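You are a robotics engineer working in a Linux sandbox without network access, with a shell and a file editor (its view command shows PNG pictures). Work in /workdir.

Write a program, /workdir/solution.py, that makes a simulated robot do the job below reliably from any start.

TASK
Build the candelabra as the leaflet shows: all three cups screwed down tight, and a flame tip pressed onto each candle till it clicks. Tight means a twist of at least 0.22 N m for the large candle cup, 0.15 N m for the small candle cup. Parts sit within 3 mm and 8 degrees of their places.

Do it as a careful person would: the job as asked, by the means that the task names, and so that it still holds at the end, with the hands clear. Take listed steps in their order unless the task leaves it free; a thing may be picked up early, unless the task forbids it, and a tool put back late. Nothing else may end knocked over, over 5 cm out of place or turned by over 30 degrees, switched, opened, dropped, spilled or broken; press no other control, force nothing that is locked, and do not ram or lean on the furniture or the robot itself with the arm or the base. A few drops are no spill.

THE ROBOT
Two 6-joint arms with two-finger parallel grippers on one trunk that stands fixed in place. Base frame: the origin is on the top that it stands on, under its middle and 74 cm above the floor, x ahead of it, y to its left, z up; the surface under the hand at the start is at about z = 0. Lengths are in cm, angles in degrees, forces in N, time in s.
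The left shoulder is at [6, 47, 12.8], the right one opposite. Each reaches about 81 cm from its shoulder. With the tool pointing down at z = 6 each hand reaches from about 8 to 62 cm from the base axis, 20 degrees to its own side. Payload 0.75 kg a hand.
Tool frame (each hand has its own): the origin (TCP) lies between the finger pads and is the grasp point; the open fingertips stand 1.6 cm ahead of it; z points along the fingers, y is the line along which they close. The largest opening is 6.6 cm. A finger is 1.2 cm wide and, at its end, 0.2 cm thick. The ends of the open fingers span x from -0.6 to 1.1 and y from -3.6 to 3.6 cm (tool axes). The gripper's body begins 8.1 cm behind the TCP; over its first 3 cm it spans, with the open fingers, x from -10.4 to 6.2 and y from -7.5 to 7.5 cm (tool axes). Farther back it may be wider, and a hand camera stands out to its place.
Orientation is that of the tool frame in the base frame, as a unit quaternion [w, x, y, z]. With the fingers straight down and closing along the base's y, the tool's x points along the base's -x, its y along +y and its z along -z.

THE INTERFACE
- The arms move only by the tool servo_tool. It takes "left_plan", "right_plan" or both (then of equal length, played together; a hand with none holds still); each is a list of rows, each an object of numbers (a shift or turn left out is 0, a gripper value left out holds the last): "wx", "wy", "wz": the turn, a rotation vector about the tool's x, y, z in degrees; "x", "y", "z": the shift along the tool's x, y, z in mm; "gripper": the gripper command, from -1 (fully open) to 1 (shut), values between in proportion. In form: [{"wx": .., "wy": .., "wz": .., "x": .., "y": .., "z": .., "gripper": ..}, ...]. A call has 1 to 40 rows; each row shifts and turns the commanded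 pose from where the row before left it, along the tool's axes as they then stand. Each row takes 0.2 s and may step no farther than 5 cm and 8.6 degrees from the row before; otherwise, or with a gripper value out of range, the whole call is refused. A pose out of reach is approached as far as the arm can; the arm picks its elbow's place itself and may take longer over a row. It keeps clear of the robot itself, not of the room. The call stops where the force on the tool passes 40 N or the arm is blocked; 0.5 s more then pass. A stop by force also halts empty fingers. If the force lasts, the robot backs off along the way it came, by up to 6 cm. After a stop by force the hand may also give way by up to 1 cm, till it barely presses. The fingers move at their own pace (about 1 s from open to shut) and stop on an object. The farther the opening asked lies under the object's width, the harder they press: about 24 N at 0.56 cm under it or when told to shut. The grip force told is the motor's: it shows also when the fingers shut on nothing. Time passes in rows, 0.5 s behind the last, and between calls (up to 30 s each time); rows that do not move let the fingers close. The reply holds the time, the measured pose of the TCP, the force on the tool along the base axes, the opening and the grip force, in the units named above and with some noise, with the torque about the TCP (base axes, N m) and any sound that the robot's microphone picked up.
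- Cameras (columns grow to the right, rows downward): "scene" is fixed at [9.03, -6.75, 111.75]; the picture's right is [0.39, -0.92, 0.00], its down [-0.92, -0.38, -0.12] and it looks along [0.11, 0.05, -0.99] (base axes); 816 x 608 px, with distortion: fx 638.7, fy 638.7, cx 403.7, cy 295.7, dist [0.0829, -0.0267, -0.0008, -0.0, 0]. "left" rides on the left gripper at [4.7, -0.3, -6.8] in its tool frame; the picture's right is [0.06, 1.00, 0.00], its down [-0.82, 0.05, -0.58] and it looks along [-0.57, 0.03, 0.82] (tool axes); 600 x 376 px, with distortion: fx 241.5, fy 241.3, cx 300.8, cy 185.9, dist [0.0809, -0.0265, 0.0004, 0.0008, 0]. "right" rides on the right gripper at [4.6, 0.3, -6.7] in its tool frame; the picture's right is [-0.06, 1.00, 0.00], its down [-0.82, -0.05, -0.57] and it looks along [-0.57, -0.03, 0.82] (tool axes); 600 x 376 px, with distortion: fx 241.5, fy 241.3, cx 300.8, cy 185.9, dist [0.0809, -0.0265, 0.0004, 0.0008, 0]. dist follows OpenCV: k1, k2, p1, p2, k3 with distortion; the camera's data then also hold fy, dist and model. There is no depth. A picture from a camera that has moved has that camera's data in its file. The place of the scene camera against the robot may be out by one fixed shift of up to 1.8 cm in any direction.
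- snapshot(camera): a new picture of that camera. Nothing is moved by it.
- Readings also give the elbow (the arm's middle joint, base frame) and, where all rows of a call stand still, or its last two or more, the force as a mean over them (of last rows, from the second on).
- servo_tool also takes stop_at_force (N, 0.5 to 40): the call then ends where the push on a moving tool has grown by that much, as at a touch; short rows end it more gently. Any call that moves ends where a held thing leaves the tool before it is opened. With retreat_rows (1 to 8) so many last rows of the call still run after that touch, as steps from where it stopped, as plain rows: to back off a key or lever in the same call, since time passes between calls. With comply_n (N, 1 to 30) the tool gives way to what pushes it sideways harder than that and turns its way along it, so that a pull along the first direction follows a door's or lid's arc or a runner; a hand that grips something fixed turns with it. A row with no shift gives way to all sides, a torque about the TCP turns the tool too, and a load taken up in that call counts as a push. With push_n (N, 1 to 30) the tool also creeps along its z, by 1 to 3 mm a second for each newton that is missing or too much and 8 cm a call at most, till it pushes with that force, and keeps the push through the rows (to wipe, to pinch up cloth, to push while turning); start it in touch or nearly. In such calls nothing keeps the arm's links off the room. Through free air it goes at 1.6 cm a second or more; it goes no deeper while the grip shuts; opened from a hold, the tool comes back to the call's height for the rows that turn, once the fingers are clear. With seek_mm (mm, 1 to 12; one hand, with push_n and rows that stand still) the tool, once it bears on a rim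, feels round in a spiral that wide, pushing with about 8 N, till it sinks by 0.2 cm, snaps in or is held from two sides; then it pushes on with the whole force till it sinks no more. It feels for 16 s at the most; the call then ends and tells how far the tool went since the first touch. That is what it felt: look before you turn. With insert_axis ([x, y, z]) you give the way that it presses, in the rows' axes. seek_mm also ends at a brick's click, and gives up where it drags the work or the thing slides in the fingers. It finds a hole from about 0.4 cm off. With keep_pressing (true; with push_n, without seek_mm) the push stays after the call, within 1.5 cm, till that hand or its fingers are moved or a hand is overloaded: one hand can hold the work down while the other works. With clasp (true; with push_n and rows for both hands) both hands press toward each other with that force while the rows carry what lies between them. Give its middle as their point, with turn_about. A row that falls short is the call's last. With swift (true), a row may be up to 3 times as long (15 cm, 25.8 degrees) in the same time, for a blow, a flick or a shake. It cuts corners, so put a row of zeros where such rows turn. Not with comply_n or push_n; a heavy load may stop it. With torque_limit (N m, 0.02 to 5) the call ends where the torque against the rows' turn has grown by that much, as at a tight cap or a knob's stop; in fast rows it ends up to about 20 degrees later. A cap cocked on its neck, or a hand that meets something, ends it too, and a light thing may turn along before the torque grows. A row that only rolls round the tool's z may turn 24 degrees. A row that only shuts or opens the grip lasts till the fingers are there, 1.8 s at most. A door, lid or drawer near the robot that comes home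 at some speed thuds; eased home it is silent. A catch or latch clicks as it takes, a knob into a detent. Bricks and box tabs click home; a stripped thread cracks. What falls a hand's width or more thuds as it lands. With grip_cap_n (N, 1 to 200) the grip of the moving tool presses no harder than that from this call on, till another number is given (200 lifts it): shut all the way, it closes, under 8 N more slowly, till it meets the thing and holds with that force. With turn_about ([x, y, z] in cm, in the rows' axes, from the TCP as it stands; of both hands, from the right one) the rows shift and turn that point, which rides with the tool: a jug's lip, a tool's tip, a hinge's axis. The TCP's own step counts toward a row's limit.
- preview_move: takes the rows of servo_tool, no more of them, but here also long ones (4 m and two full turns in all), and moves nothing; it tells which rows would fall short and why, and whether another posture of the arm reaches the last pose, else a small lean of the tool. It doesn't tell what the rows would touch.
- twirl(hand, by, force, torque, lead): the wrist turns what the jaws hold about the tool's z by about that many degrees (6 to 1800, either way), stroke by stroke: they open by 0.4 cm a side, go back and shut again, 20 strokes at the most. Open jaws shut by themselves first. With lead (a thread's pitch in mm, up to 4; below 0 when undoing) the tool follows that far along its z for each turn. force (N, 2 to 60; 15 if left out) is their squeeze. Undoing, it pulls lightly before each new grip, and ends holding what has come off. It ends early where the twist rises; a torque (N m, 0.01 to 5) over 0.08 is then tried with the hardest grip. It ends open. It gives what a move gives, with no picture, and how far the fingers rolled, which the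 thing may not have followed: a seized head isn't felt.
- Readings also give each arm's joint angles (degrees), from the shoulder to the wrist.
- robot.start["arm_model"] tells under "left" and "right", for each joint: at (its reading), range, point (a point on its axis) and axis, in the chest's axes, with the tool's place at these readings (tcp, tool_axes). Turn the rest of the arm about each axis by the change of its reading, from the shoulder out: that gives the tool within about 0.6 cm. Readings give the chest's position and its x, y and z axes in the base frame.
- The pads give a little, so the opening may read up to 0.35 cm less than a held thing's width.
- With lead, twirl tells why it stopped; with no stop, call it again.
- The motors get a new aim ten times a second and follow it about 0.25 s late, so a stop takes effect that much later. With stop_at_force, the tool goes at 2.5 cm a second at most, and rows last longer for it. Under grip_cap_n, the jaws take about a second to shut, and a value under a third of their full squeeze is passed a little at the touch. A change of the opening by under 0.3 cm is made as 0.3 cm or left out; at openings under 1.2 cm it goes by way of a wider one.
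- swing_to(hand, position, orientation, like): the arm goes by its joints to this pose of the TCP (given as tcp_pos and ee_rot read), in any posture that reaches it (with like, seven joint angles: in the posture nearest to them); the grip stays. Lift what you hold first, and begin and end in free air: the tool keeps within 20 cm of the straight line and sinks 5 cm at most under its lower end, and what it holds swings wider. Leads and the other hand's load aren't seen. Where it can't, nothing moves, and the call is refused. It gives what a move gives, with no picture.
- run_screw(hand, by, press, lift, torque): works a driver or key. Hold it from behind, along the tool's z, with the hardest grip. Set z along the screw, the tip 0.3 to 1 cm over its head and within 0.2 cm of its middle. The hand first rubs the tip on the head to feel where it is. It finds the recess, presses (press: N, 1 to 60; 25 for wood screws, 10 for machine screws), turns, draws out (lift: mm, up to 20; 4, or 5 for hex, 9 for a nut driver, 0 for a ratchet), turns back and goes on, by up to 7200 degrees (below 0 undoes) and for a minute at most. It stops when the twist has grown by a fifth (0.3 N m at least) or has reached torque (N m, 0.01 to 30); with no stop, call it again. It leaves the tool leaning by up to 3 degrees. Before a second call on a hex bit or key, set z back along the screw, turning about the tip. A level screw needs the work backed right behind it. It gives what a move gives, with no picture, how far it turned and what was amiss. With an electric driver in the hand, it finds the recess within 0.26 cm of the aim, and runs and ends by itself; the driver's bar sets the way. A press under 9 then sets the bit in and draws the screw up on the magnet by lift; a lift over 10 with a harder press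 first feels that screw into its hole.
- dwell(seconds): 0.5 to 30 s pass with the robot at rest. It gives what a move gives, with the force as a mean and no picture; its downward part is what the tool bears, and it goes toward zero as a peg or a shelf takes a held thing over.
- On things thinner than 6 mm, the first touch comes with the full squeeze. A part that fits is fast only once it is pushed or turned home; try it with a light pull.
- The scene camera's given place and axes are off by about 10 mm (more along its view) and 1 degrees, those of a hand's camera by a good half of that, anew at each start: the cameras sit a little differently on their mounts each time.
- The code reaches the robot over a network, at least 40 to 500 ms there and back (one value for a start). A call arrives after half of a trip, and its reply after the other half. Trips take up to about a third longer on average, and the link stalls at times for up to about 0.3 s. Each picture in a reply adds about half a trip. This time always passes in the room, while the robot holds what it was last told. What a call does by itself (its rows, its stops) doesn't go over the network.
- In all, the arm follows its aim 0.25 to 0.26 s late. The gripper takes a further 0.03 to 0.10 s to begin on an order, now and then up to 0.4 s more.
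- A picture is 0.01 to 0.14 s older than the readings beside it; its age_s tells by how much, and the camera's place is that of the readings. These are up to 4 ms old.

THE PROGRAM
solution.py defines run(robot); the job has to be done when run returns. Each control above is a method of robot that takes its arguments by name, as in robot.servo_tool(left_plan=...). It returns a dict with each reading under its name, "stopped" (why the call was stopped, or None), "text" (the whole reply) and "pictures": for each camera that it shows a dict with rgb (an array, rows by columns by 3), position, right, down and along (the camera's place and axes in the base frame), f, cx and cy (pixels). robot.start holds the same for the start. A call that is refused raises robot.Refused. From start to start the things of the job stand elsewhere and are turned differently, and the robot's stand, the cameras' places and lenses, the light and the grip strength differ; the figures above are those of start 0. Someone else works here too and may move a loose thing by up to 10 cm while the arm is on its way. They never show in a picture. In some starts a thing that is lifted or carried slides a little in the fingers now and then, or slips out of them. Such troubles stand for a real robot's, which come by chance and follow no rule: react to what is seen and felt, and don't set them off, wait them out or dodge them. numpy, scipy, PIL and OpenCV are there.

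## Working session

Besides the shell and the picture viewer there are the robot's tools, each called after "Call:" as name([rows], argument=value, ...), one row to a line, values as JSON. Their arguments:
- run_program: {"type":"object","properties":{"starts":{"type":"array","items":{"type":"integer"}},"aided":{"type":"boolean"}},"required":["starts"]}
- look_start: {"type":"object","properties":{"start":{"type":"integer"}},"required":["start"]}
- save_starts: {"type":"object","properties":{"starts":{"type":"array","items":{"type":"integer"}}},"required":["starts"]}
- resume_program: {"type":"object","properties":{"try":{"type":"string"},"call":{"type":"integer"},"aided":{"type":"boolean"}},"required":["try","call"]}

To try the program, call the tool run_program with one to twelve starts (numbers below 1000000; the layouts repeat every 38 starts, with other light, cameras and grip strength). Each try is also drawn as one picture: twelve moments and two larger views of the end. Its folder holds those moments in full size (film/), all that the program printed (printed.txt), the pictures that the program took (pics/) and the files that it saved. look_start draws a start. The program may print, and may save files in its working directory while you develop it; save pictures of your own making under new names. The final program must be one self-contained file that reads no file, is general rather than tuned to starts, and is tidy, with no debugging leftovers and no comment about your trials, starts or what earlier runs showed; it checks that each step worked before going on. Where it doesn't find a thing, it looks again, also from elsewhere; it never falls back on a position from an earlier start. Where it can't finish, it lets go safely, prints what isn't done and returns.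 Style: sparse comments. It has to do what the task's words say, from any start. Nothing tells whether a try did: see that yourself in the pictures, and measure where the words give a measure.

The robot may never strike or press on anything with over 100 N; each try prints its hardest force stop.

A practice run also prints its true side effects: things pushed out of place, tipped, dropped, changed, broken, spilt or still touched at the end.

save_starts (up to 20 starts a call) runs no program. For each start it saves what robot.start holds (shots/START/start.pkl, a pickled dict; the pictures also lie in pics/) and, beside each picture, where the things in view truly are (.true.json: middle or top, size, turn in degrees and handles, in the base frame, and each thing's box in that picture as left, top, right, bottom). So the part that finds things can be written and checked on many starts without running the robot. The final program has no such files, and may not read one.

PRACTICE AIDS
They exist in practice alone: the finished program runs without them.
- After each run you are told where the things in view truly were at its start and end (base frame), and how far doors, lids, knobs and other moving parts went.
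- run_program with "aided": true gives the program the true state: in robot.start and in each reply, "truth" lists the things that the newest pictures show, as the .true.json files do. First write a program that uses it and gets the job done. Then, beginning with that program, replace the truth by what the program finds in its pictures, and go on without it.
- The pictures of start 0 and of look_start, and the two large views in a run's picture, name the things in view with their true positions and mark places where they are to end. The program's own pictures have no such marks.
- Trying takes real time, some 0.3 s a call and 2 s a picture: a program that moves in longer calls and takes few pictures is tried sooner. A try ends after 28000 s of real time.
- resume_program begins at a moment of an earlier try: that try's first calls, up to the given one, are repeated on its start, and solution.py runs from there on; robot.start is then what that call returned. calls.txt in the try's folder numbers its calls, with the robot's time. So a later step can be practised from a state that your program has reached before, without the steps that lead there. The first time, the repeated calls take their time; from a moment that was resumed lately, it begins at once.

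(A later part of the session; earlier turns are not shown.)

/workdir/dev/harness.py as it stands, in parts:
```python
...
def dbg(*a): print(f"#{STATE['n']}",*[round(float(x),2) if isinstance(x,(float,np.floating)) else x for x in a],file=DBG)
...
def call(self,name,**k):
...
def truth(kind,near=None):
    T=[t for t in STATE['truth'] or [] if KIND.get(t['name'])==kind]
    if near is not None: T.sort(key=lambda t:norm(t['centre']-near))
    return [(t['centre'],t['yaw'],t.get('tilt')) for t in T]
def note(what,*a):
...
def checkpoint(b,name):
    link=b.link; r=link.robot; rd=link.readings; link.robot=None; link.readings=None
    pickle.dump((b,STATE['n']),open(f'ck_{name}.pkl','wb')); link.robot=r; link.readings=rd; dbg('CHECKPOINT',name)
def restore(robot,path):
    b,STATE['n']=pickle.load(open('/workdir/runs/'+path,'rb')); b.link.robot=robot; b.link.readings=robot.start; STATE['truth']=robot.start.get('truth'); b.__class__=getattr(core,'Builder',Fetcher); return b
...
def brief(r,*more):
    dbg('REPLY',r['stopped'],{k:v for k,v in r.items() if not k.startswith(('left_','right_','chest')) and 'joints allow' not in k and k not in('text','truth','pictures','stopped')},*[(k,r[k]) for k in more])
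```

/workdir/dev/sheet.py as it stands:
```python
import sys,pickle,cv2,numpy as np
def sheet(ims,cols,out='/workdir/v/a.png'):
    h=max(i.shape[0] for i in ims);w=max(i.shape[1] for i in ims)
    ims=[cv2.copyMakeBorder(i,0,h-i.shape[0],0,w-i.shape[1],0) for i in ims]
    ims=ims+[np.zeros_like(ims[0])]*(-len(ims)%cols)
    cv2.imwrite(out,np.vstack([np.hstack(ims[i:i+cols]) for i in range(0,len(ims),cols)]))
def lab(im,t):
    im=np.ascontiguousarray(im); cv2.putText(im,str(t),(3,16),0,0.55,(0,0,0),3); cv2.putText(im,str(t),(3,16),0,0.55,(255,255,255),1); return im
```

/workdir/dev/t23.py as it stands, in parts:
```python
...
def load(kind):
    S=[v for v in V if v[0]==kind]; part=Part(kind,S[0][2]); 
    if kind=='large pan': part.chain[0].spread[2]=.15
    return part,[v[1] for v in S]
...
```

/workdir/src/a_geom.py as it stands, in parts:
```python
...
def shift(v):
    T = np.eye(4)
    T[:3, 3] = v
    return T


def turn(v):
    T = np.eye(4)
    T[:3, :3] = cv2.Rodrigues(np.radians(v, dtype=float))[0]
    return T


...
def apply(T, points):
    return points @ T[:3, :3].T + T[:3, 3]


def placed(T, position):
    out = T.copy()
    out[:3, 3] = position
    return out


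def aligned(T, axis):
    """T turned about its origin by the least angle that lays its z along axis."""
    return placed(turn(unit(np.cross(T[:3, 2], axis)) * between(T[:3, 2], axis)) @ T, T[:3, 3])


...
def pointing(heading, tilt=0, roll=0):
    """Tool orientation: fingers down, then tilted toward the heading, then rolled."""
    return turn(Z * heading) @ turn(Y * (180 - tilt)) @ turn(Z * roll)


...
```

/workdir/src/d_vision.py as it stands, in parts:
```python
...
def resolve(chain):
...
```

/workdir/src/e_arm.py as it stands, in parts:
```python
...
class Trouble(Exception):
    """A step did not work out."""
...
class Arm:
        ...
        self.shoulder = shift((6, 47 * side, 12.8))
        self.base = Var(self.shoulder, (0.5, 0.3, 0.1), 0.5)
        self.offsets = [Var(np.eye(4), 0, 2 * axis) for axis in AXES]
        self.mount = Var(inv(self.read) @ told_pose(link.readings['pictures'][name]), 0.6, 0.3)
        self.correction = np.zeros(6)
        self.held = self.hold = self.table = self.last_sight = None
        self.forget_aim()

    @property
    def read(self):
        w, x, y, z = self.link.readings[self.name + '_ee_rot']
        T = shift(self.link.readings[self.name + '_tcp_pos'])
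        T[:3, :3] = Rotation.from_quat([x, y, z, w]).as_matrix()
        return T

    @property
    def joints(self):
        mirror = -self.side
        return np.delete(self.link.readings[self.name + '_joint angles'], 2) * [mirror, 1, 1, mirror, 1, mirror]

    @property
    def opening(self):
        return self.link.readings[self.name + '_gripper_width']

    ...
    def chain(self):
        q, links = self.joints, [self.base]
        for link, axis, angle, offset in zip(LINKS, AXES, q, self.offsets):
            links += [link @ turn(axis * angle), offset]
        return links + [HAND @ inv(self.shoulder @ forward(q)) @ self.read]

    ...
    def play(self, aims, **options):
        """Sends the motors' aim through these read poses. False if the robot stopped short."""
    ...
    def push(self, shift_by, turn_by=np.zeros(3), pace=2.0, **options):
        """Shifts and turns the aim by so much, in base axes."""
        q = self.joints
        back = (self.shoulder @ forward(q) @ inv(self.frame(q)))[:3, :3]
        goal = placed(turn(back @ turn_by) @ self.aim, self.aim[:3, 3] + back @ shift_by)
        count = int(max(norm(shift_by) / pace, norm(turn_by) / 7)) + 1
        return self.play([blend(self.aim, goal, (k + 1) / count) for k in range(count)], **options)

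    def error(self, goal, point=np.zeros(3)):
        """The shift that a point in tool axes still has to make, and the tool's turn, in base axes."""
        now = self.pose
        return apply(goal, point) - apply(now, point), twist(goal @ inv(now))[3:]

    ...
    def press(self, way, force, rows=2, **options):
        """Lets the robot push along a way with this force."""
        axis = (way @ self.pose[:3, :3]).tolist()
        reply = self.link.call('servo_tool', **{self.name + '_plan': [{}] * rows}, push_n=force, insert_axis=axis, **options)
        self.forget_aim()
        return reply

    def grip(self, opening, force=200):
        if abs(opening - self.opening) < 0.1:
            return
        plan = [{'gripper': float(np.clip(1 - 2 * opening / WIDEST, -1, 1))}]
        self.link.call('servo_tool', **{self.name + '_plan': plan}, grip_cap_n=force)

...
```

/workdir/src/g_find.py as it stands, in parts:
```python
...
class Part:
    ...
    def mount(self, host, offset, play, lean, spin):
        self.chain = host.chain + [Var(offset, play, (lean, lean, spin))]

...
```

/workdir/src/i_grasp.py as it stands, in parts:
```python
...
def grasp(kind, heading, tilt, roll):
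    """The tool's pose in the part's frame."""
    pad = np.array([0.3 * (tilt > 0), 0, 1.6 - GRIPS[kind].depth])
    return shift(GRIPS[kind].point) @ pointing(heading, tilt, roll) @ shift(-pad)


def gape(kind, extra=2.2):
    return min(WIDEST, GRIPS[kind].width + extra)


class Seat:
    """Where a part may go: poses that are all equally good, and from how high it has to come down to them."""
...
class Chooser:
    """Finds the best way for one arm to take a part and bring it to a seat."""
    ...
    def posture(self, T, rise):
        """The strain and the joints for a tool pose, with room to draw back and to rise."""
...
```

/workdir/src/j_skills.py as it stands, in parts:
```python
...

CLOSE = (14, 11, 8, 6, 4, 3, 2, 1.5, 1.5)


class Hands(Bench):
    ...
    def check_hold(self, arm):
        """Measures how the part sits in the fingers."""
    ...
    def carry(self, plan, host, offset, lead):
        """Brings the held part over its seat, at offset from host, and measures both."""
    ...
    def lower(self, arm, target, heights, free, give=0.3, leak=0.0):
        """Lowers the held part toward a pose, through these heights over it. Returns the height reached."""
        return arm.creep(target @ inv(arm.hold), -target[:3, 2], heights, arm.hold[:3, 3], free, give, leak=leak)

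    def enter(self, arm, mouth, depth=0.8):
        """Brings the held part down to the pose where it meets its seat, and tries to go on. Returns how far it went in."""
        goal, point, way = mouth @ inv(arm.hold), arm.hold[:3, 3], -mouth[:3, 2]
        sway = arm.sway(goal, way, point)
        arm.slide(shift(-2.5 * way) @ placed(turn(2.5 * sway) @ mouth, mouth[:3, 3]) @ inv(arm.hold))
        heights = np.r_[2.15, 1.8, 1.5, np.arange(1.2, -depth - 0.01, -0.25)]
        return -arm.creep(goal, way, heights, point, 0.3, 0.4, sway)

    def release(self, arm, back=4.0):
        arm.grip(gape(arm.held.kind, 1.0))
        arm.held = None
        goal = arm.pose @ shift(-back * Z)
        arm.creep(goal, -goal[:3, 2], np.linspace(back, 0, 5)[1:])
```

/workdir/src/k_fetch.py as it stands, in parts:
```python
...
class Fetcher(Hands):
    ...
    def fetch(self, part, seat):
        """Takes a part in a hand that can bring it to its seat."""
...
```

```bash
cd /workdir; cat runs/027_start18/debug.txt | grep -v "^left\|STOP\|^chest" | cut -c1-400
```

```text
#416 start None [([22.1, -7.7, 20.8], 92.0, 0)] [113.0, -10.0, -179.0] -21.3 [21.88, -7.29, 22.07] [-0.17, -0.15, -0.07] [4.7, 14.4, 5.1] 3.29
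#417 roll None [([22.1, -7.7, 20.8], 53.0, 0)] [113.0, -10.0, -179.0] 17.3 [21.94, -7.33, 22.07] [-0.05, -0.34, 0.15] [4.0, 10.7, 1.3] 3.29
#418 roll None [([22.1, -7.7, 20.8], 13.0, 0)] [113.0, -10.0, -179.0] 57.3 [21.97, -7.4, 22.04] [0.21, -0.19, 0.16] [2.8, 6.8, -1.8] 3.29
#419 roll None [([22.1, -7.7, 20.7], -27.0, 0)] [113.0, -10.0, -179.0] 97.2 [21.94, -7.48, 22.01] [0.25, -0.23, 0.15] [3.4, 9.1, 3.8] 3.25
#420 roll None [([22.1, -7.6, 20.7], -67.0, 0)] [113.0, -10.0, -179.0] 137.5 [21.95, -7.52, 21.98] [0.12, -0.4, 0.17] [1.5, 6.6, 2.3] 3.25
#421 open None [([22.1, -7.7, 20.7], -67.0, 0)] [113.0, -10.0, -179.0] 138.0 [21.97, -7.53, 21.98] [-0.12, -0.02, 0.13] [4.0, 7.5, 3.4] 4.58
#422 back None [([22.1, -7.7, 20.7], -67.0, 0)] [113.0, -10.0, -179.0] -141.2 [22.1, -7.6, 21.99] [-0.08, 0.09, -0.13] [2.1, 9.0, 1.9] 4.58
#423 shut None [([22.1, -7.8, 20.8], -67.0, 0)] [113.0, -10.0, -179.0] -141.5 [21.95, -7.48, 22.02] [0.18, 0.04, -0.02] [-1.6, 1.3, -0.3] 3.25
#424 roll None [([22.1, -7.7, 20.7], -127.0, 0)] [112.0, -10.0, -179.0] -82.3 [21.98, -7.45, 21.99] [0.17, -0.12, 0.19] [3.6, 9.7, 3.0] 3.25
#425 roll None [([22.1, -7.7, 20.7], 172.0, 0)] [112.0, -10.0, -179.0] -22.7 [21.97, -7.57, 21.96] [0.23, -0.48, 0.13] [-1.7, -1.2, 0.1] 3.22
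#426 roll None [([22.1, -7.7, 20.7], 112.0, 0)] [112.0, -10.0, -179.0] 37.2 [21.9, -7.54, 21.94] [-0.23, -0.2, 0.12] [-0.7, 2.6, 0.2] 3.22
#427 roll None [([22.1, -7.7, 20.6], 51.0, 0)] [112.0, -10.0, -179.0] 97.3 [21.84, -7.4, 21.92] [0.22, -0.07, 0.15] [-1.0, 3.5, -0.1] 3.22
#428 roll None [([22.1, -7.7, 20.6], -9.0, 0)] [112.0, -10.0, -179.0] 157.5 [21.96, -7.39, 21.93] [0.08, -0.39, 0.12] [1.0, 6.1, 0.1] 3.22
#429 open None [([22.1, -7.7, 20.6], -10.0, 0)] [112.0, -10.0, -179.0] 157.9 [22.0, -7.5, 21.92] [0.1, 0.04, 0.15] [1.3, 4.5, 0.5] 4.62
#430 back None [([22.1, -7.7, 20.6], -10.0, 0)] [112.0, -10.0, -179.0] -121.1 [22.02, -7.63, 21.93] [-0.1, 0.02, -0.07] [0.9, 3.2, 0.4] 4.62
#431 shut None [([22.1, -7.8, 20.7], -9.0, 0)] [112.0, -10.0, -179.0] -121.4 [21.98, -7.51, 21.95] [0.03, 0.14, -0.03] [0.0, 3.9, 0.1] 3.25
#432 roll None [([22.1, -7.7, 20.6], -68.0, 0)] [112.0, -10.0, -179.0] -62.8 [21.96, -7.48, 21.94] [0.43, -0.24, 0.13] [-0.6, -0.5, -0.6] 3.25
#433 roll None [([22.1, -7.7, 20.6], -127.0, 0)] [112.0, -10.0, -179.0] -2.7 [21.94, -7.51, 21.91] [0.07, -0.37, 0.18] [0.8, 5.4, 0.6] 3.25
#434 roll None [([22.1, -7.7, 20.6], 173.0, 0)] [112.0, -10.0, -179.0] 57.4 [21.84, -7.46, 21.88] [-0.24, -0.1, 0.19] [-0.1, 6.1, -0.4] 3.25
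#435 roll None [([22.1, -7.7, 20.5], 113.0, 0)] [112.0, -10.0, -179.0] 117.5 [21.86, -7.36, 21.9] [0.14, -0.2, 0.2] [1.2, 5.1, 0.3] 3.25
#436 roll None [([22.1, -7.7, 20.5], 57.0, 0)] [112.0, -10.0, -179.0] 174.7 [21.96, -7.41, 21.9] [0.16, -0.48, 0.13] [-0.1, 2.9, -0.6] 3.25
#437 open None [([22.1, -7.7, 20.5], 57.0, 0)] [112.0, -10.0, -179.0] 175.0 [22.02, -7.52, 21.88] [0.12, 0.01, 0.15] [0.3, 4.7, -0.1] 4.65
#438 back None [([22.1, -7.7, 20.5], 57.0, 0)] [112.0, -10.0, -179.0] -104.0 [22.12, -7.71, 21.87] [0.1, 0.05, -0.15] [0.1, 1.1, -1.1] 4.65
#439 shut None [([22.1, -7.8, 20.5], 57.0, 0)] [112.0, -10.0, -179.0] -104.3 [22.17, -7.54, 21.87] [-0.07, -0.05, -0.02] [1.6, 4.5, 0.0] 3.25
```

```bash
cd /workdir; cat > solution.py <<'E'
import sys; sys.path.insert(0,'/workdir/dev')
from harness import *
def run(robot):
    try:
        STATE['keep']=False; b=restore(robot,'024_start18/ck_cup_over.pkl'); foot=b.parts[0]; a=b.arms[1]; kind='large cup'; STATE['n']=453
        def show(t): R=b.link.readings; dbg(t,str(R.get('stopped'))[:30],truth(kind),[t[1] for k in ('foot','hub','large pan') for t in truth(k)],a.joints[5],R['right_tcp_pos'],R['right_wrist_torque'][2],R['right_force'],a.opening)
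        for k in range(4):
            n=int((165-a.joints[5])/15)
            r=b.link.call('servo_tool',right_plan=[{'wz':15,'z':.055}]*n,torque_limit=.12); show('roll')
            if r['stopped']:
                for i in range(12): b.link.call('servo_tool',right_plan=[{'wz':1}]); show('fine')
                break
            a.grip(4.6)
            b.link.call('servo_tool',right_plan=[{'wz':-20}]*15)
            a.grip(0); show('shut')
    except Exception: dbg(traceback.format_exc()); print('failed')
E
```

```text
(no output)
```

Call:
resume_program(try="027_start18", call=453, aided=true)

```text
start 18: the program ran to its end; ended at 747 s after 21 calls; force stops 0; side effects: cd cup mid is still touched; picture: runs/028_start18/film.png
truly, at the start (base frame, cm): candelabra foot middle [28.2, -1.6, 9.9], turned 121.0 degrees; vase column middle [46.0, 10.9, 2.4], turned 178.0 degrees; column bead middle [10.2, -11.8, 1.0], turned -161.0 degrees; arm hub middle [23.5, 30.1, 1.4], turned 133.0 degrees; upper column middle [52.5, -32.0, 2.8], turned 100.0 degrees; large drip pan middle [35.1, -26.0, 2.6], turned -90.0 degrees; candle arm middle [10.2, 28.3, 0.7], turned -51.0 degrees; small drip pan middle [35.1, -34.5, 2.6], turned -90.0 degrees; candle arm middle [35.8, 15.7, 2.7], turned 150.0 degrees; small drip pan middle [35.1, -17.5, 2.6], turned -90.0 degrees; battery candle middle [39.0, -44.3, 3.4], turned -51.0 degrees; battery candle middle [49.5, -38.3, 3.4], turned -158.0 degrees; battery candle middle [14.3, -27.3, 3.4], turned 142.0 degrees; large candle cup middle [17.1, 12.6, 1.7], turned -109.0 degrees; small candle cup middle [18.1, -19.3, 1.7], turned -80.0 degrees; small candle cup middle [21.5, -45.1, 1.7], turned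 165.0 degrees
truly, at the end (base frame, cm): candelabra foot middle [23.1, -8.0, 9.9], turned 97.0 degrees; arm hub middle [23.0, -7.9, 11.2], turned -25.0 degrees; large drip pan middle [23.1, -8.0, 18.7], turned 165.0 degrees; candle arm middle [10.2, 28.3, 0.7], turned -51.0 degrees; small drip pan middle [34.9, -34.6, 2.6], turned -90.0 degrees; candle arm middle [35.8, 15.7, 2.7], turned 150.0 degrees; small drip pan middle [34.8, -17.6, 2.6], turned -90.0 degrees; battery candle middle [39.0, -44.3, 3.4], turned -51.0 degrees; battery candle middle [49.5, -38.3, 3.4], turned -158.0 degrees; battery candle middle [14.3, -27.3, 3.4], turned 142.0 degrees; large candle cup middle [23.1, -8.0, 20.3], turned 50.0 degrees; small candle cup middle [18.1, -19.3, 1.7], turned -80.0 degrees; small candle cup middle [21.5, -45.1, 1.7], turned 165.0 degrees; flame tip middle [32.4, 34.2, 3.7], turned -89.0 degrees; flame tip middle [32.6, 27.2, 3.7], turned -89.0 degrees; flame tip middle [32.7, 20.2, 3.7], turned -89.0 degrees
```

```bash
cd /workdir; cat runs/028_start18/debug.txt | grep -v "^left\|^chest" | cut -c1-400
```

```text
#454 roll None [([22.1, -7.7, 20.5], 162.0, 0)] [112.0, -11.0, -180.0] 149.7 [21.86, -7.22, 21.82] 0.16 [1.2, 6.7, 0.3] 3.22
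#457 shut None [([22.0, -7.7, 20.5], 162.0, 0)] [112.0, -11.0, -180.0] -149.5 [21.8, -7.5, 21.68] -0.14 [-0.8, 2.6, 0.9] 3.25
#458 roll None [([22.0, -7.7, 20.4], -138.0, 0)] [113.0, -10.0, -179.0] 149.6 [21.89, -7.5, 21.54] 0.15 [1.0, 8.2, 3.4] 3.22
#461 shut None [([22.0, -7.7, 20.3], -136.0, 0)] [113.0, -10.0, -179.0] -149.4 [21.85, -7.44, 21.5] -0.03 [0.3, 5.2, -0.1] 3.25
#462 STOP servo_tool stopped in row 13 (right hand): the torque grew by the amount asked; the commanded pose is now the measured one
#462 roll stopped in row 13 (right hand) [([23.1, -8.0, 20.3], 60.0, 0)] [98.0, -25.0, 166.0] 19.8 [22.72, -7.95, 21.34] -0.33 [-0.1, 0.9, -0.1] 3.22
#463 fine None [([23.1, -8.0, 20.3], 60.0, 0)] [98.0, -25.0, 166.0] 19.4 [22.72, -7.95, 21.34] 0.18 [2.2, 3.0, 3.4] 3.22
#464 fine None [([23.1, -8.0, 20.3], 60.0, 0)] [98.0, -25.0, 166.0] 20.1 [22.72, -7.95, 21.34] 0.38 [2.2, 4.8, 4.3] 3.22
#465 fine None [([23.1, -8.0, 20.3], 59.0, 0)] [98.0, -25.0, 166.0] 21.0 [22.72, -7.95, 21.34] 0.35 [-1.0, -4.4, 0.3] 3.22
#466 fine None [([23.1, -8.0, 20.3], 58.0, 0)] [98.0, -25.0, 166.0] 22.2 [22.72, -7.95, 21.34] 0.44 [3.2, 4.2, 4.4] 3.22
#467 fine None [([23.1, -8.0, 20.3], 57.0, 0)] [98.0, -25.0, 166.0] 22.9 [22.71, -7.94, 21.34] 0.43 [2.1, 5.1, 4.8] 3.22
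#468 fine None [([23.1, -8.0, 20.3], 56.0, 0)] [98.0, -25.0, 166.0] 24.2 [22.71, -7.94, 21.34] 0.42 [-2.1, -6.9, 0.7] 3.22
#469 fine None [([23.1, -8.0, 20.3], 55.0, 0)] [98.0, -25.0, 166.0] 24.8 [22.71, -7.94, 21.34] 0.39 [1.1, 3.2, 2.2] 3.22
#470 fine None [([23.1, -8.0, 20.3], 54.0, 0)] [98.0, -25.0, 166.0] 26.0 [22.7, -7.94, 21.34] 0.47 [-2.3, -5.4, 0.7] 3.22
#471 fine None [([23.1, -8.0, 20.3], 53.0, 0)] [97.0, -25.0, 166.0] 27.0 [22.7, -7.93, 21.34] 0.52 [1.1, 3.3, 2.5] 3.22
#472 fine None [([23.1, -8.0, 20.3], 52.0, 0)] [97.0, -25.0, 166.0] 28.1 [22.69, -7.93, 21.34] 0.5 [-2.0, -5.1, 0.9] 3.22
#473 fine None [([23.1, -8.0, 20.3], 51.0, 0)] [97.0, -25.0, 165.0] 28.7 [22.69, -7.93, 21.34] 0.56 [1.1, 2.9, 1.9] 3.22
#474 fine None [([23.1, -8.0, 20.3], 50.0, 0)] [97.0, -25.0, 165.0] 29.8 [22.69, -7.92, 21.33] 0.51 [1.7, 2.9, 2.5] 3.22
```

```bash
cd /workdir; cat > solution.py <<'E'
import sys; sys.path.insert(0,'/workdir/dev')
from harness import *
def run(robot):
    try:
        STATE['keep']=False; b=restore(robot,'024_start18/ck_cup_over.pkl'); foot=b.parts[0]; a=b.arms[1]; kind='large cup'; STATE['n']=474
        def show(t): R=b.link.readings; dbg(t,str(R.get('stopped'))[:30],truth(kind),[t[1] for k in ('foot','hub','large pan') for t in truth(k)],a.joints[5],R['right_tcp_pos'],R['right_wrist_torque'][2],R['right_force'],a.opening)
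        for i in range(8): b.link.call('servo_tool',right_plan=[{'wz':2}]); show('fine')
        b.link.call('servo_tool',right_plan=[{'z':3}]*3); show('down')
        for i in range(12): b.link.call('servo_tool',right_plan=[{'wz':3}]); show('fine')
    except Exception: dbg(traceback.format_exc()); print('failed')
E
```

```text
(no output)
```

Call:
resume_program(try="028_start18", call=474, aided=true)

```text
start 18: the program ran to its end; ended at 766 s after 21 calls; force stops 0; side effects: cd cup mid is still touched; picture: runs/029_start18/film.png
truly, at the start (base frame, cm): candelabra foot middle [28.2, -1.6, 9.9], turned 121.0 degrees; vase column middle [46.0, 10.9, 2.4], turned 178.0 degrees; column bead middle [10.2, -11.8, 1.0], turned -161.0 degrees; arm hub middle [23.5, 30.1, 1.4], turned 133.0 degrees; upper column middle [52.5, -32.0, 2.8], turned 100.0 degrees; large drip pan middle [35.1, -26.0, 2.6], turned -90.0 degrees; candle arm middle [10.2, 28.3, 0.7], turned -51.0 degrees; small drip pan middle [35.1, -34.5, 2.6], turned -90.0 degrees; candle arm middle [35.8, 15.7, 2.7], turned 150.0 degrees; small drip pan middle [35.1, -17.5, 2.6], turned -90.0 degrees; battery candle middle [39.0, -44.3, 3.4], turned -51.0 degrees; battery candle middle [49.5, -38.3, 3.4], turned -158.0 degrees; battery candle middle [14.3, -27.3, 3.4], turned 142.0 degrees; large candle cup middle [17.1, 12.6, 1.7], turned -109.0 degrees; small candle cup middle [18.1, -19.3, 1.7], turned -80.0 degrees; small candle cup middle [21.5, -45.1, 1.7], turned 165.0 degrees
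truly, at the end (base frame, cm): candelabra foot middle [23.1, -8.0, 9.9], turned 96.0 degrees; arm hub middle [23.1, -7.9, 11.2], turned -27.0 degrees; large drip pan middle [23.1, -8.0, 18.7], turned 164.0 degrees; candle arm middle [10.2, 28.3, 0.7], turned -51.0 degrees; small drip pan middle [34.9, -34.6, 2.6], turned -90.0 degrees; candle arm middle [35.8, 15.7, 2.7], turned 150.0 degrees; small drip pan middle [34.8, -17.6, 2.6], turned -90.0 degrees; battery candle middle [39.0, -44.3, 3.4], turned -51.0 degrees; battery candle middle [49.5, -38.3, 3.4], turned -158.0 degrees; battery candle middle [14.3, -27.3, 3.4], turned 142.0 degrees; large candle cup middle [23.1, -8.0, 20.3], turned 30.0 degrees; small candle cup middle [18.1, -19.3, 1.7], turned -80.0 degrees; small candle cup middle [21.5, -45.1, 1.7], turned 165.0 degrees; flame tip middle [32.4, 34.2, 3.7], turned -89.0 degrees; flame tip middle [32.6, 27.2, 3.7], turned -89.0 degrees; flame tip middle [32.7, 20.2, 3.7], turned -89.0 degrees
```

```bash
cd /workdir; cat runs/029_start18/debug.txt | grep -v "^left\|^chest" | cut -c1-400
```

```text
#475 fine None [([23.1, -8.0, 20.3], 49.0, 0)] [97.0, -25.0, 165.0] 31.9 [22.69, -7.89, 21.34] 0.52 [-1.6, -4.4, 0.2] 3.22
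#476 fine None [([23.1, -8.0, 20.3], 47.0, 0)] [97.0, -25.0, 165.0] 33.8 [22.69, -7.88, 21.34] 0.57 [2.4, 3.2, 2.6] 3.22
#477 fine None [([23.1, -8.0, 20.3], 45.0, 0)] [97.0, -25.0, 165.0] 35.7 [22.69, -7.87, 21.33] 0.63 [3.6, 7.3, 8.4] 3.22
#478 fine None [([23.1, -8.0, 20.3], 45.0, 0)] [97.0, -26.0, 165.0] 37.8 [22.67, -7.88, 21.34] 0.57 [0.8, 0.7, 1.0] 3.22
#479 fine None [([23.1, -8.0, 20.3], 44.0, 0)] [97.0, -26.0, 165.0] 39.4 [22.66, -7.88, 21.34] 0.65 [0.7, -0.2, -0.9] 3.22
#480 fine None [([23.1, -8.0, 20.3], 43.0, 0)] [97.0, -26.0, 165.0] 41.6 [22.65, -7.87, 21.33] 0.58 [0.1, 0.6, -0.7] 3.22
#481 fine None [([23.1, -8.0, 20.3], 42.0, 0)] [97.0, -26.0, 165.0] 43.6 [22.59, -7.88, 21.35] 0.65 [1.9, 5.1, 2.5] 3.22
#482 fine None [([23.1, -8.0, 20.3], 42.0, 0)] [97.0, -26.0, 165.0] 46.2 [22.56, -7.88, 21.33] 0.36 [1.0, 0.8, 1.2] 3.22
#483 down None [([23.1, -8.0, 20.3], 42.0, 0)] [97.0, -26.0, 165.0] 46.7 [22.54, -7.89, 21.3] 0.12 [0.6, 5.1, 13.3] 3.22
#484 fine None [([23.1, -8.0, 20.3], 42.0, 0)] [97.0, -26.0, 165.0] 49.1 [22.43, -7.88, 21.34] 0.38 [-0.8, 0.6, 10.4] 3.18
#485 fine None [([23.1, -8.0, 20.3], 42.0, 0)] [97.0, -26.0, 165.0] 51.9 [22.39, -7.89, 21.33] 0.46 [-1.7, -0.8, 10.4] 3.18
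#486 fine None [([23.1, -8.0, 20.3], 41.0, 0)] [97.0, -26.0, 165.0] 54.6 [22.3, -7.88, 21.33] 0.61 [-2.0, -3.2, 9.1] 3.15
#487 fine None [([23.1, -8.0, 20.3], 41.0, 0)] [97.0, -26.0, 164.0] 57.8 [22.23, -7.85, 21.33] 0.61 [-2.5, -2.6, 7.0] 3.18
#488 fine None [([23.1, -8.0, 20.3], 40.0, 0)] [97.0, -26.0, 164.0] 60.7 [22.17, -7.83, 21.34] 0.69 [-1.9, -0.2, 9.8] 3.11
#489 fine None [([23.1, -8.0, 20.3], 38.0, 0)] [97.0, -26.0, 164.0] 63.5 [22.16, -7.8, 21.33] 0.75 [0.0, 1.7, 12.3] 3.11
#490 fine None [([23.1, -8.0, 20.3], 35.0, 0)] [97.0, -26.0, 164.0] 66.4 [22.14, -7.74, 21.32] 0.81 [0.0, -1.6, 9.0] 3.11
#491 fine None [([23.1, -8.0, 20.3], 33.0, 0)] [97.0, -26.0, 164.0] 69.4 [22.14, -7.7, 21.32] 0.88 [-0.6, -1.2, 8.7] 3.11
#492 fine None [([23.1, -8.0, 20.3], 32.0, 0)] [97.0, -26.0, 164.0] 72.3 [22.19, -7.71, 21.34] 0.88 [1.2, 2.7, 12.5] 3.11
#493 fine None [([23.1, -8.0, 20.3], 30.0, 0)] [97.0, -27.0, 164.0] 76.2 [22.15, -7.62, 21.32] 0.32 [-3.5, -2.2, 5.3] 3.11
#494 fine None [([23.1, -8.0, 20.3], 30.0, 0)] [97.0, -27.0, 164.0] 79.0 [22.08, -7.59, 21.34] 0.41 [-2.7, -1.0, 6.3] 3.04
#495 fine None [([23.1, -8.0, 20.3], 30.0, 0)] [96.0, -27.0, 164.0] 81.8 [22.03, -7.51, 21.34] 0.61 [0.1, 6.5, 10.5] 3.04
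```

```bash
cd /workdir; python - <<'E'
p='src/e_arm.py'; s=open(p).read()
s=s.replace("""    def grip(self, opening""","""    def roll(self, angle, pace, sink=0.0, **options):
        \"\"\"Turns the last joint alone, by pace a row.\"\"\"
        shares = np.linspace(0, 1, int(abs(angle) / pace) + 2)[1:]
        return self.play([self.aim @ turn(Z * angle * t) @ shift(Z * sink * t) for t in shares], **options)

    def grip(self, opening""")
s=s.replace("""    @property
    def pose(self):
        return resolve(self.chain())[0]
""","""    @property
    def torque(self):
        return self.link.readings[self.name + '_wrist_torque'][2]

    @property
    def pose(self):
        return resolve(self.chain())[0]
""")
open(p,'w').write(s)
p='src/j_skills.py'; s=open(p).read()
s=s.replace("""    def release(self""","""    def regrip(self, arm, axis, roll):
        \"\"\"Lets go of the cup, turns the wrist back to this angle, and grips again on the cup's axis.\"\"\"
        arm.grip(gape(arm.held.kind, 1.4))
        arm.roll(roll - arm.joints[5], 20)
        goal = placed(aligned(arm.pose, -Z), axis)
        for _ in range(5):
            gap, angle = arm.error(goal, Z)
            if norm(gap[:2]) < 0.08 and abs(gap[2]) < 0.2:
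                break
            arm.push(0.7 * gap, 0.4 * angle)
        note('regrip', 10 * gap, angle)
        arm.grip(0)
        if abs(arm.opening - GRIPS[arm.held.kind].width) > 0.5:
            raise Trouble(f'the fingers missed the {arm.held.kind}')

    def screw(self, arm, seated, torque):
        \"\"\"Turns the held cup down, stroke by stroke, until it takes this torque beyond the wrist's own friction.\"\"\"
        idle, turned = [], 0
        for _ in range(10):
            start = arm.joints[5]
            if start < 120 and arm.roll(150 - start, 6, 0.25, torque_limit=0.1):
                idle.append(arm.torque)
            elif start < 120:
                friction, last = np.median(idle or [0.15]), 0
                for _ in range(25):
                    arm.roll(2, 3)
                    note('fine', arm.joints[5], arm.torque, friction)
                    if min(last, arm.torque) > friction + torque:
                        arm.roll(-2, 3)
                        return turned + arm.joints[5] - start
                    if arm.joints[5] > 168:
                        break
                    last = arm.torque
            turned += arm.joints[5] - start
            note('stroke', turned, idle)
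            height = GRIPS[arm.held.kind].point[2] + 0.8 + max(0, 0.5 - turned * PITCH / 360)
            self.regrip(arm, apply(seated, height * Z), -150)
        raise Trouble(f'the {arm.held.kind} does not get tight')

    def release(self""")
s=s.replace("CLOSE = (14, 11, 8, 6, 4, 3, 2, 1.5, 1.5)\n","CLOSE = (14, 11, 8, 6, 4, 3, 2, 1.5, 1.5)\nPITCH = 0.125\n")
open(p,'w').write(s)
E
cat > solution.py <<'E'
import sys; sys.path.insert(0,'/workdir/dev')
from harness import *
def run(robot):
    try:
        STATE['keep']=False; b=restore(robot,'024_start18/ck_cup_over.pkl'); foot=b.parts[0]; a=b.arms[1]; kind='large cup'
        plan,offset,lead=b.tmp; target=foot.pose@offset; part=a.held
        went=b.enter(a,target@shift(lead*Z)); dbg('in',went,truth(kind),truth('foot'))
        dbg('turned',b.screw(a,target,.36),truth(kind),truth('foot'),truth('hub'))
        b.release(a); part.mount(foot,offset,.02,.2,0); b.link.call('dwell',seconds=.5); checkpoint(b,'cup')
        hub=[p for p in b.parts if p.kind=='hub'][0]
        for k,part in enumerate([p for p in b.parts if p.kind=='arm']):
            offset=turn(Z*180*k)@shift((SOCKET,0,.35)); lead=2.4
            plan=b.fetch(part,Seat([hub.pose@offset],lead)); a=plan.arm
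            b.carry(plan,hub,offset,lead); target=hub.pose@offset
            b.link.call('dwell',seconds=.5); b.tmp=plan,offset,lead; checkpoint(b,f'arm{k}_over')
            STATE['creep']=True; went=b.enter(a,target@shift(lead*Z)); dbg('in',went,truth('arm'),truth('hub'))
            if went<.4: brief(a.press(-Z,5,seek_mm=4)); dbg('seek',truth('arm'),truth('foot'))
            h=-(a.error(target@inv(a.hold),a.hold[:3,3])[0][2])
            left=b.lower(a,target,np.arange(h-.3,-1.2,-.3),99,.5,.2); dbg('down',left,truth('arm'),truth('hub')); STATE['creep']=False
            b.check_hold(a); b.release(a); part.mount(hub,offset@shift(left*Z),.05,1,1); dbg(truth('arm'),truth('hub'))
            b.link.call('dwell',seconds=.5); checkpoint(b,f'arm{k}')
    except Exception: dbg(traceback.format_exc()); print('failed')
E
```

```text
(no output)
```

Call:
resume_program(try="024_start18", call=416, aided=true)

```text
start 18: the program ran to its end; ended at 912 s after 129 calls; force stops 1, the hardest at 46 N; side effects: cd arm1 is still touched; cd cup mid is still touched; picture: runs/030_start18/film.png
truly, at the start (base frame, cm): candelabra foot middle [28.2, -1.6, 9.9], turned 121.0 degrees; vase column middle [46.0, 10.9, 2.4], turned 178.0 degrees; column bead middle [10.2, -11.8, 1.0], turned -161.0 degrees; arm hub middle [23.5, 30.1, 1.4], turned 133.0 degrees; upper column middle [52.5, -32.0, 2.8], turned 100.0 degrees; large drip pan middle [35.1, -26.0, 2.6], turned -90.0 degrees; candle arm middle [10.2, 28.3, 0.7], turned -51.0 degrees; small drip pan middle [35.1, -34.5, 2.6], turned -90.0 degrees; candle arm middle [35.8, 15.7, 2.7], turned 150.0 degrees; small drip pan middle [35.1, -17.5, 2.6], turned -90.0 degrees; battery candle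 middle [39.0, -44.3, 3.4], turned -51.0 degrees; battery candle middle [49.5, -38.3, 3.4], turned -158.0 degrees; battery candle middle [14.3, -27.3, 3.4], turned 142.0 degrees; large candle cup middle [17.1, 12.6, 1.7], turned -109.0 degrees; small candle cup middle [18.1, -19.3, 1.7], turned -80.0 degrees; small candle cup middle [21.5, -45.1, 1.7], turned 165.0 degrees
truly, at the end (base frame, cm): candelabra foot middle [22.2, -7.7, 9.9], turned 110.0 degrees; arm hub middle [22.1, -7.6, 11.2], turned -13.0 degrees; large drip pan middle [22.2, -7.8, 18.7], turned 178.0 degrees; candle arm middle [35.8, -0.5, 21.2], turned 164.0 degrees; small drip pan middle [34.9, -34.6, 2.6], turned -90.0 degrees; candle arm middle [35.8, 15.7, 2.7], turned 150.0 degrees; small drip pan middle [34.8, -17.6, 2.6], turned -90.0 degrees; battery candle middle [39.0, -44.3, 3.4], turned -51.0 degrees; battery candle middle [49.5, -38.3, 3.4], turned -158.0 degrees; battery candle middle [14.3, -27.3, 3.4], turned 142.0 degrees; large candle cup middle [22.2, -7.7, 20.3], turned 60.0 degrees; small candle cup middle [18.1, -19.3, 1.7], turned -80.0 degrees; flame tip middle [32.4, 34.2, 3.7], turned -89.0 degrees; flame tip middle [32.6, 27.2, 3.7], turned -89.0 degrees; flame tip middle [32.7, 20.2, 3.7], turned -89.0 degrees; top knob middle [24.6, 51.5, 1.7], turned -90.0 degrees
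failed
```

```bash
cd /workdir; cat runs/030_start18/debug.txt | grep -v "^left\|^chest" | cut -c1-260
```

```text
#431 in 0.67 [([22.1, -7.7, 20.8], 92.0, 0)] [([22.1, -7.7, 9.9], 113.0, 0)]
#432 stroke 170.4 [0.21]
#439 regrip [-0.94 -0.24 -1.19] [-0.44  0.01  0.05]
#442 stroke 467.5 [0.21, 0.17]
#449 regrip [0.78 0.19 1.84] [ 0.32 -0.11 -0.51]
#452 stroke 766.5 [0.21, 0.17, 0.17]
#459 regrip [-0.75 -0.6  -1.07] [-0.23  0.07 -0.25]
#462 stroke 1064.8 [0.21, 0.17, 0.17, 0.14]
#464 regrip [ 0.25 -0.37 -1.01] [-0.12  0.11  0.  ]
#467 stroke 1363.8 [0.21, 0.17, 0.17, 0.14, 0.18]
#469 regrip [ 0.24 -0.19  0.35] [-0.12  0.1  -0.  ]
#471 STOP servo_tool stopped in row 17 (right hand): the torque grew by the amount asked; the commanded pose is now the measured one
#472 fine -56.8 0.35 0.17
#473 fine -54.9 0.36 0.17
#474 fine -52.9 0.4 0.17
#475 fine -50.9 0.41 0.17
#476 fine -48.9 0.45 0.17
#477 fine -47.0 0.46 0.17
#478 fine -44.8 0.48 0.17
#479 fine -43.2 0.56 0.17
#480 fine -41.1 0.57 0.17
#481 turned 1472.2 [([22.2, -7.7, 20.3], 60.0, 0)] [([22.2, -7.7, 9.9], 110.0, 0)] [([22.1, -7.7, 11.2], -13.0, 0)]
#487 CHECKPOINT cup
#487 plan arm left False 2.34 65.0 0.0 [21.16 14.62  0.46] [ -96.85    0.52  137.78   24.82   57.96 -153.05] [ -82.43   27.17   96.63   28.38   64.42 -126.89]
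#491 resight arm 0.77 [10.01 28.28  0.65] [-0.01 -0.   -0.02 -0.   -0.    0.  ]
#495 resight arm 0.78 [ 9.97 28.27  0.67] [-0.   -0.   -0.01 -0.   -0.    0.  ]
#501 reached -0.04 (array([-0.01,  0.02,  0.05]), array([-0.01,  0.2 ,  0.11]))
#508 hold arm 0.8 open 1.65 [ 0.    0.06  0.03  0.24 -0.37  0.41]
#510 hold arm 0.78 open 1.65 [-0.01  0.02  0.02  0.14  0.33 -0.04]
#520 plan arm right True 3.73 80.0 0.0 [20.12 -7.46 10.3 ] [  79.48   43.73   63.59  -10.98   69.19 -125.66] [ 78.17  -5.17 149.53  -2.07 -44.82   2.7 ]
#522 slow route 11.17
#524 resight arm 0.81 [19.45  9.71  0.4 ] [ 0.01  0.01 -0.04  0.01  0.01  0.  ]
#528 resight arm 0.77 [19.46  9.69  0.5 ] [ 0.01  0.   -0.04  0.01  0.01  0.  ]
#534 reached 0.06 (array([ 0.  ,  0.01, -0.06]), array([ 0.22, -0.22, -0.03]))
#541 hold arm 0.76 open 1.65 [-0.    0.08  0.13  0.4  -0.04  0.9 ]
#541 slow route 3.81
#545 STOP servo_tool stopped in row 6 (right hand): the force on the tool passed its limit at 46 N (the readings are from after the stop); the commanded pose is now the measured one
#545 Traceback (most recent call last):
  File "solution.py", line 14, in run
    b.carry(plan,hub,offset,lead); target=hub.pose@offset
    ~~~~~~~^^^^^^^^^^^^^^^^^^^^^^
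  File "/workdir/src/j_skills.py", line 101, in carry
    arm.slide(T)
    ~~~~~~~~~^^^
  File "/workdir/src/e_arm.py", line 171, in slide
    raise Trouble('the hand met something')
core.Trouble: the hand met something
```

```bash
cd /workdir; tail -6 runs/030_start18/calls.txt | cut -c1-300; ls runs/030_start18/film; python - <<'E'
import sys,glob; sys.path.insert(0,'/workdir/dev')
from sheet import *
fs=sorted(glob.glob('/workdir/runs/030_start18/film/*'))
sheet([cv2.resize(cv2.imread(f),(800,600)) for f in fs[-2:]],2)
E
```

```text
540 892.3 s servo_tool
541 892.5 s snapshot
542 903.8 s servo_tool
543 904.8 s servo_tool
544 909.7 s servo_tool
545 911.5 s servo_tool
00_554s.png
01_584s.png
02_620s.png
03_653s.png
04_688s.png
05_725s.png
06_725s.png
07_764s.png
08_805s.png
09_847s.png
10_892s.png
11_912s.png
```

View /workdir/v/a.png

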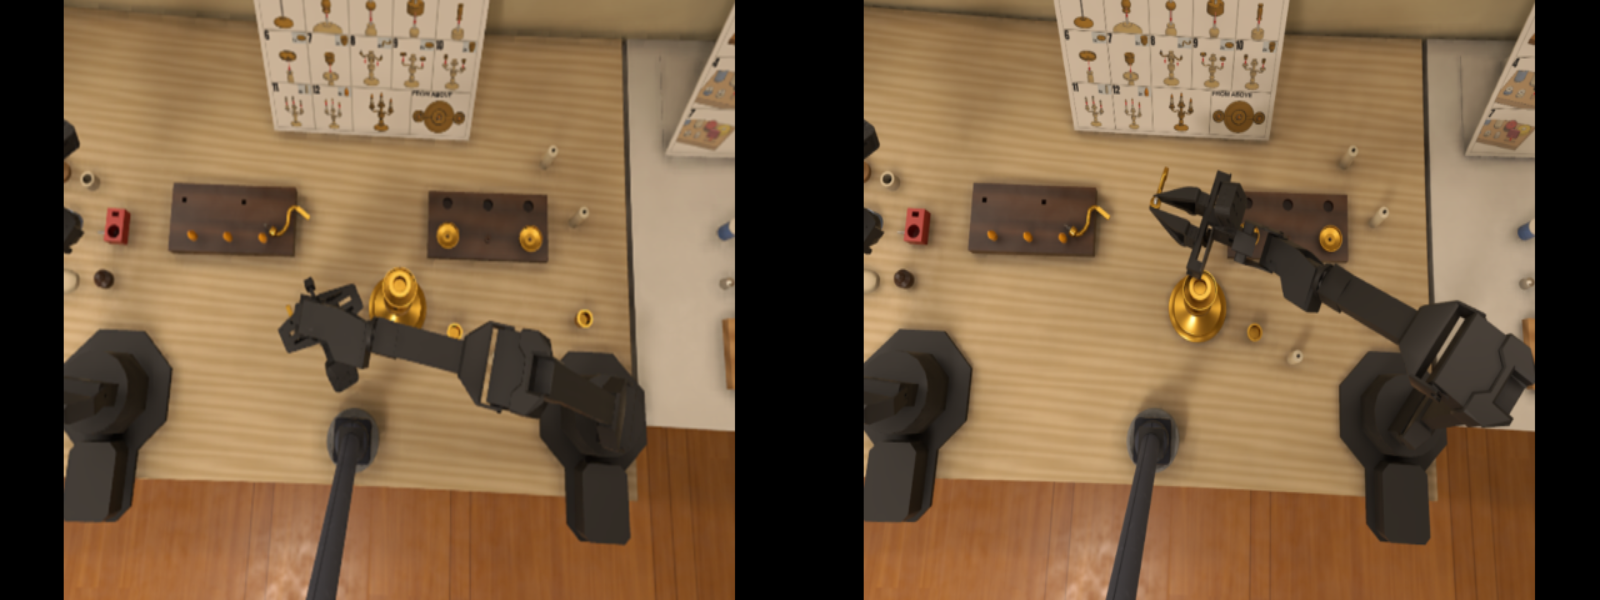

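```bash
cd /workdir; cat > dev/t25.py <<'E'
from core import *
b,n=pickle.load(open('/workdir/runs/030_start18/ck_cup.pkl','rb'))
b.link.readings=pickle.load(open('/workdir/runs/013_start18/log.pkl','rb'))['start']
L,R=[Chooser(a,'cup' and 'small cup',STAND) for a in b.arms]
def c(ch,T,rise=4): return ch.posture(T,rise)
for x,y in ((20,-12),(24,-12),(22,-8),(26,-8),(22,-4),(18,-8),(22,-15),(26,-15)):
  for h in (-30,-15,0,15,30,45):
    H=shift((x,y,0))@turn(Z*h)
    tw=[min(c(R,H@shift(p)@pointing(a))[0] for a in (0,90,180)) for p in ((0,0,22.5),(8.1,0,19.5),(-8.1,0,19.5))]
    ar=[]
    for k in (0,180):
        o=[(c(ch,H@turn(Z*k)@shift((SOCKET,0,10.15))@grasp('arm',-90,t,r),5)+(t,ch.arm.name[0])) for ch in (L,R) for t in (45,55,65,80) for r in (0,180)]
        m=min(o,key=first); ar.append('%.1f %s t%d J5 %4d'%(m[0],m[3],m[2],m[1][4] if m[1] is not None else 0))
    fl=[min(c(L,H@shift(p)@pointing(a,t))[0]+((t-20)/25)**2 for a in range(-120,-29,15) for t in (0,15,25,35,45,55)) for p in ((0,0,28.3),(8.1,0,25.5),(-8.1,0,25.5))]
    print((x,y),'%3d'%h,'twirl',np.array(tw).round(1),'arms',ar,'flame',np.array(fl).round(1))
E
cd dev; python t25.py
```

```text
(20, -12) -30 twirl [0. 0. 0.] arms ['0.8 l t80 J5   62', '0.2 r t45 J5   30'] flame [1.3 2.3 0.4]
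(20, -12) -15 twirl [0. 0. 0.] arms ['0.3 l t55 J5   45', '1.0 r t45 J5   20'] flame [1.3 2.  0.5]
(20, -12)   0 twirl [0. 0. 0.] arms ['0.1 l t45 J5   39', '0.5 r t45 J5   22'] flame [1.3 1.5 1. ]
(20, -12)  15 twirl [0. 0. 0.] arms ['0.0 l t45 J5   29', '0.2 r t45 J5   38'] flame [1.3 1.1 1.1]
(20, -12)  30 twirl [0. 0. 0.] arms ['0.0 l t45 J5   28', '0.3 r t45 J5   55'] flame [1.3 0.9 1.7]
(20, -12)  45 twirl [0. 0. 0.] arms ['0.2 l t45 J5   37', '0.2 r t45 J5   70'] flame [1.3 0.4 2.1]
(24, -12) -30 twirl [0. 0. 0.] arms ['1.4 l t80 J5   65', '0.3 r t45 J5   25'] flame [1.7 3.1 0.4]
(24, -12) -15 twirl [0. 0. 0.] arms ['0.4 l t55 J5   50', '1.5 r t45 J5   18'] flame [1.7 2.4 0.6]
(24, -12)   0 twirl [0. 0. 0.] arms ['0.1 l t45 J5   43', '0.2 r t45 J5   27'] flame [1.7 2.  1. ]
(24, -12)  15 twirl [0. 0. 0.] arms ['0.0 l t45 J5   32', '0.3 r t45 J5   44'] flame [1.7 1.4 1.2]
(24, -12)  30 twirl [0.  0.2 0. ] arms ['0.0 l t45 J5   28', '0.3 r t45 J5   60'] flame [1.7 1.  2. ]
(24, -12)  45 twirl [0.  0.3 0. ] arms ['0.1 l t45 J5   35', '0.2 r t45 J5   74'] flame [1.7 0.7 2.2]
(22, -8) -30 twirl [0. 0. 0.] arms ['0.5 l t65 J5   62', '0.2 r t45 J5   28'] flame [1.  1.7 0.1]
(22, -8) -15 twirl [0. 0. 0.] arms ['0.2 l t45 J5   53', '1.4 r t45 J5   18'] flame [1.  1.2 0.3]
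(22, -8)   0 twirl [0.  0.1 0. ] arms ['0.1 l t45 J5   39', '0.5 r t45 J5   22'] flame [1.  1.  0.4]
(22, -8)  15 twirl [0.  0.4 0. ] arms ['0.0 l t45 J5   27', '0.2 r t45 J5   37'] flame [1.  0.6 0.6]
(22, -8)  30 twirl [0.  1.1 0. ] arms ['0.2 l t45 J5   24', '0.3 r t45 J5   54'] flame [1.  0.4 1. ]
(22, -8)  45 twirl [0.  2.1 0. ] arms ['0.2 l t45 J5   32', '0.2 r t45 J5   69'] flame [1.  0.3 1.2]
(26, -8) -30 twirl [0.1 0.  0. ] arms ['0.8 l t80 J5   69', '0.3 r t45 J5   24'] flame [1.  2.  0.1]
(26, -8) -15 twirl [0.1 0.1 0. ] arms ['0.3 l t55 J5   52', '1.5 r t80 J5  -44'] flame [1.  1.7 0.4]
(26, -8)   0 twirl [0.1 0.7 0. ] arms ['0.1 l t45 J5   43', '0.2 r t45 J5   27'] flame [1.  1.2 0.4]
(26, -8)  15 twirl [0.1 1.9 0. ] arms ['0.0 l t45 J5   31', '0.3 r t45 J5   42'] flame [1.  1.  0.7]
(26, -8)  30 twirl [0.1 inf 0. ] arms ['0.1 l t45 J5   25', '0.3 r t45 J5   58'] flame [1.  0.5 1. ]
(26, -8)  45 twirl [0.1 inf 0. ] arms ['0.1 l t45 J5   30', '0.2 r t45 J5   73'] flame [1.  0.4 1.3]
(22, -4) -30 twirl [0.8 0.  0.6] arms ['0.3 l t45 J5   66', '0.2 r t45 J5   29'] flame [0.4 1.  0. ]
(22, -4) -15 twirl [0.8 0.4 0.1] arms ['0.2 l t45 J5   51', '1.2 r t45 J5   19'] flame [0.4 0.7 0. ]
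(22, -4)   0 twirl [0.8 1.6 0. ] arms ['0.1 l t45 J5   37', '0.7 r t45 J5   21'] flame [0.4 0.4 0. ]
(22, -4)  15 twirl [0.8 inf 0. ] arms ['0.1 l t45 J5   25', '0.2 r t45 J5   35'] flame [0.4 0.4 0.3]
(22, -4)  30 twirl [0.8 inf 0. ] arms ['0.6 l t45 J5   21', '0.3 r t45 J5   51'] flame [0.4 0.1 0.4]
(22, -4)  45 twirl [0.8 inf 0. ] arms ['0.2 l t45 J5   29', '0.2 r t45 J5   66'] flame [0.4 0.  0.5]
(18, -8) -30 twirl [0. 0. 0.] arms ['0.3 l t55 J5   59', '0.2 r t45 J5   33'] flame [0.7 1.2 0. ]
(18, -8) -15 twirl [0. 0. 0.] arms ['0.1 l t45 J5   48', '0.8 r t45 J5   21'] flame [0.7 1.  0.2]
(18, -8)   0 twirl [0. 0. 0.] arms ['0.1 l t45 J5   34', '1.2 r t45 J5   19'] flame [0.7 0.8 0.4]
(18, -8)  15 twirl [0.  0.1 0. ] arms ['0.1 l t45 J5   25', '0.2 r t45 J5   32'] flame [0.7 0.4 0.5]
(18, -8)  30 twirl [0.  0.3 0. ] arms ['0.2 l t45 J5   25', '0.3 r t45 J5   49'] flame [0.7 0.4 1. ]
(18, -8)  45 twirl [0.  0.7 0. ] arms ['0.2 l t45 J5   35', '0.3 r t45 J5   64'] flame [0.7 0.1 1.1]
(22, -15) -30 twirl [0. 0. 0.] arms ['2.8 l t80 J5   62', '0.2 r t45 J5   28'] flame [2.1 inf 0.8]
(22, -15) -15 twirl [0. 0. 0.] arms ['0.5 l t65 J5   44', '1.1 r t45 J5   19'] flame [2.1 3.5 1. ]
(22, -15)   0 twirl [0. 0. 0.] arms ['0.2 l t55 J5   32', '0.1 r t45 J5   27'] flame [2.1 2.4 1.4]
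(22, -15)  15 twirl [0. 0. 0.] arms ['0.0 l t45 J5   34', '0.3 r t45 J5   45'] flame [2.1 2.  2. ]
(22, -15)  30 twirl [0. 0. 0.] arms ['0.0 l t45 J5   31', '0.3 r t45 J5   62'] flame [2.1 1.3 2.5]
(22, -15)  45 twirl [0. 0. 0.] arms ['0.1 l t45 J5   39', '0.2 r t45 J5   75'] flame [2.1 1.  3.7]
(26, -15) -30 twirl [0. 0. 0.] arms ['inf l t45 J5    0', '0.5 r t45 J5   22'] flame [2.5 inf 1. ]
(26, -15) -15 twirl [0. 0. 0.] arms ['0.9 l t80 J5   50', '1.1 r t45 J5   19'] flame [2.5 inf 1.1]
(26, -15)   0 twirl [0. 0. 0.] arms ['0.2 l t55 J5   36', '0.2 r t45 J5   33'] flame [2.5 3.3 1.6]
(26, -15)  15 twirl [0. 0. 0.] arms ['0.1 l t45 J5   37', '0.3 r t45 J5   50'] flame [2.5 2.2 2.1]
(26, -15)  30 twirl [0. 0. 0.] arms ['0.0 l t45 J5   33', '0.2 r t45 J5   66'] flame [2.5 2.  2.7]
(26, -15)  45 twirl [0.  0.1 0. ] arms ['0.1 l t45 J5   38', '0.2 r t45 J5   78'] flame [2.5 1.2 4.6]
```

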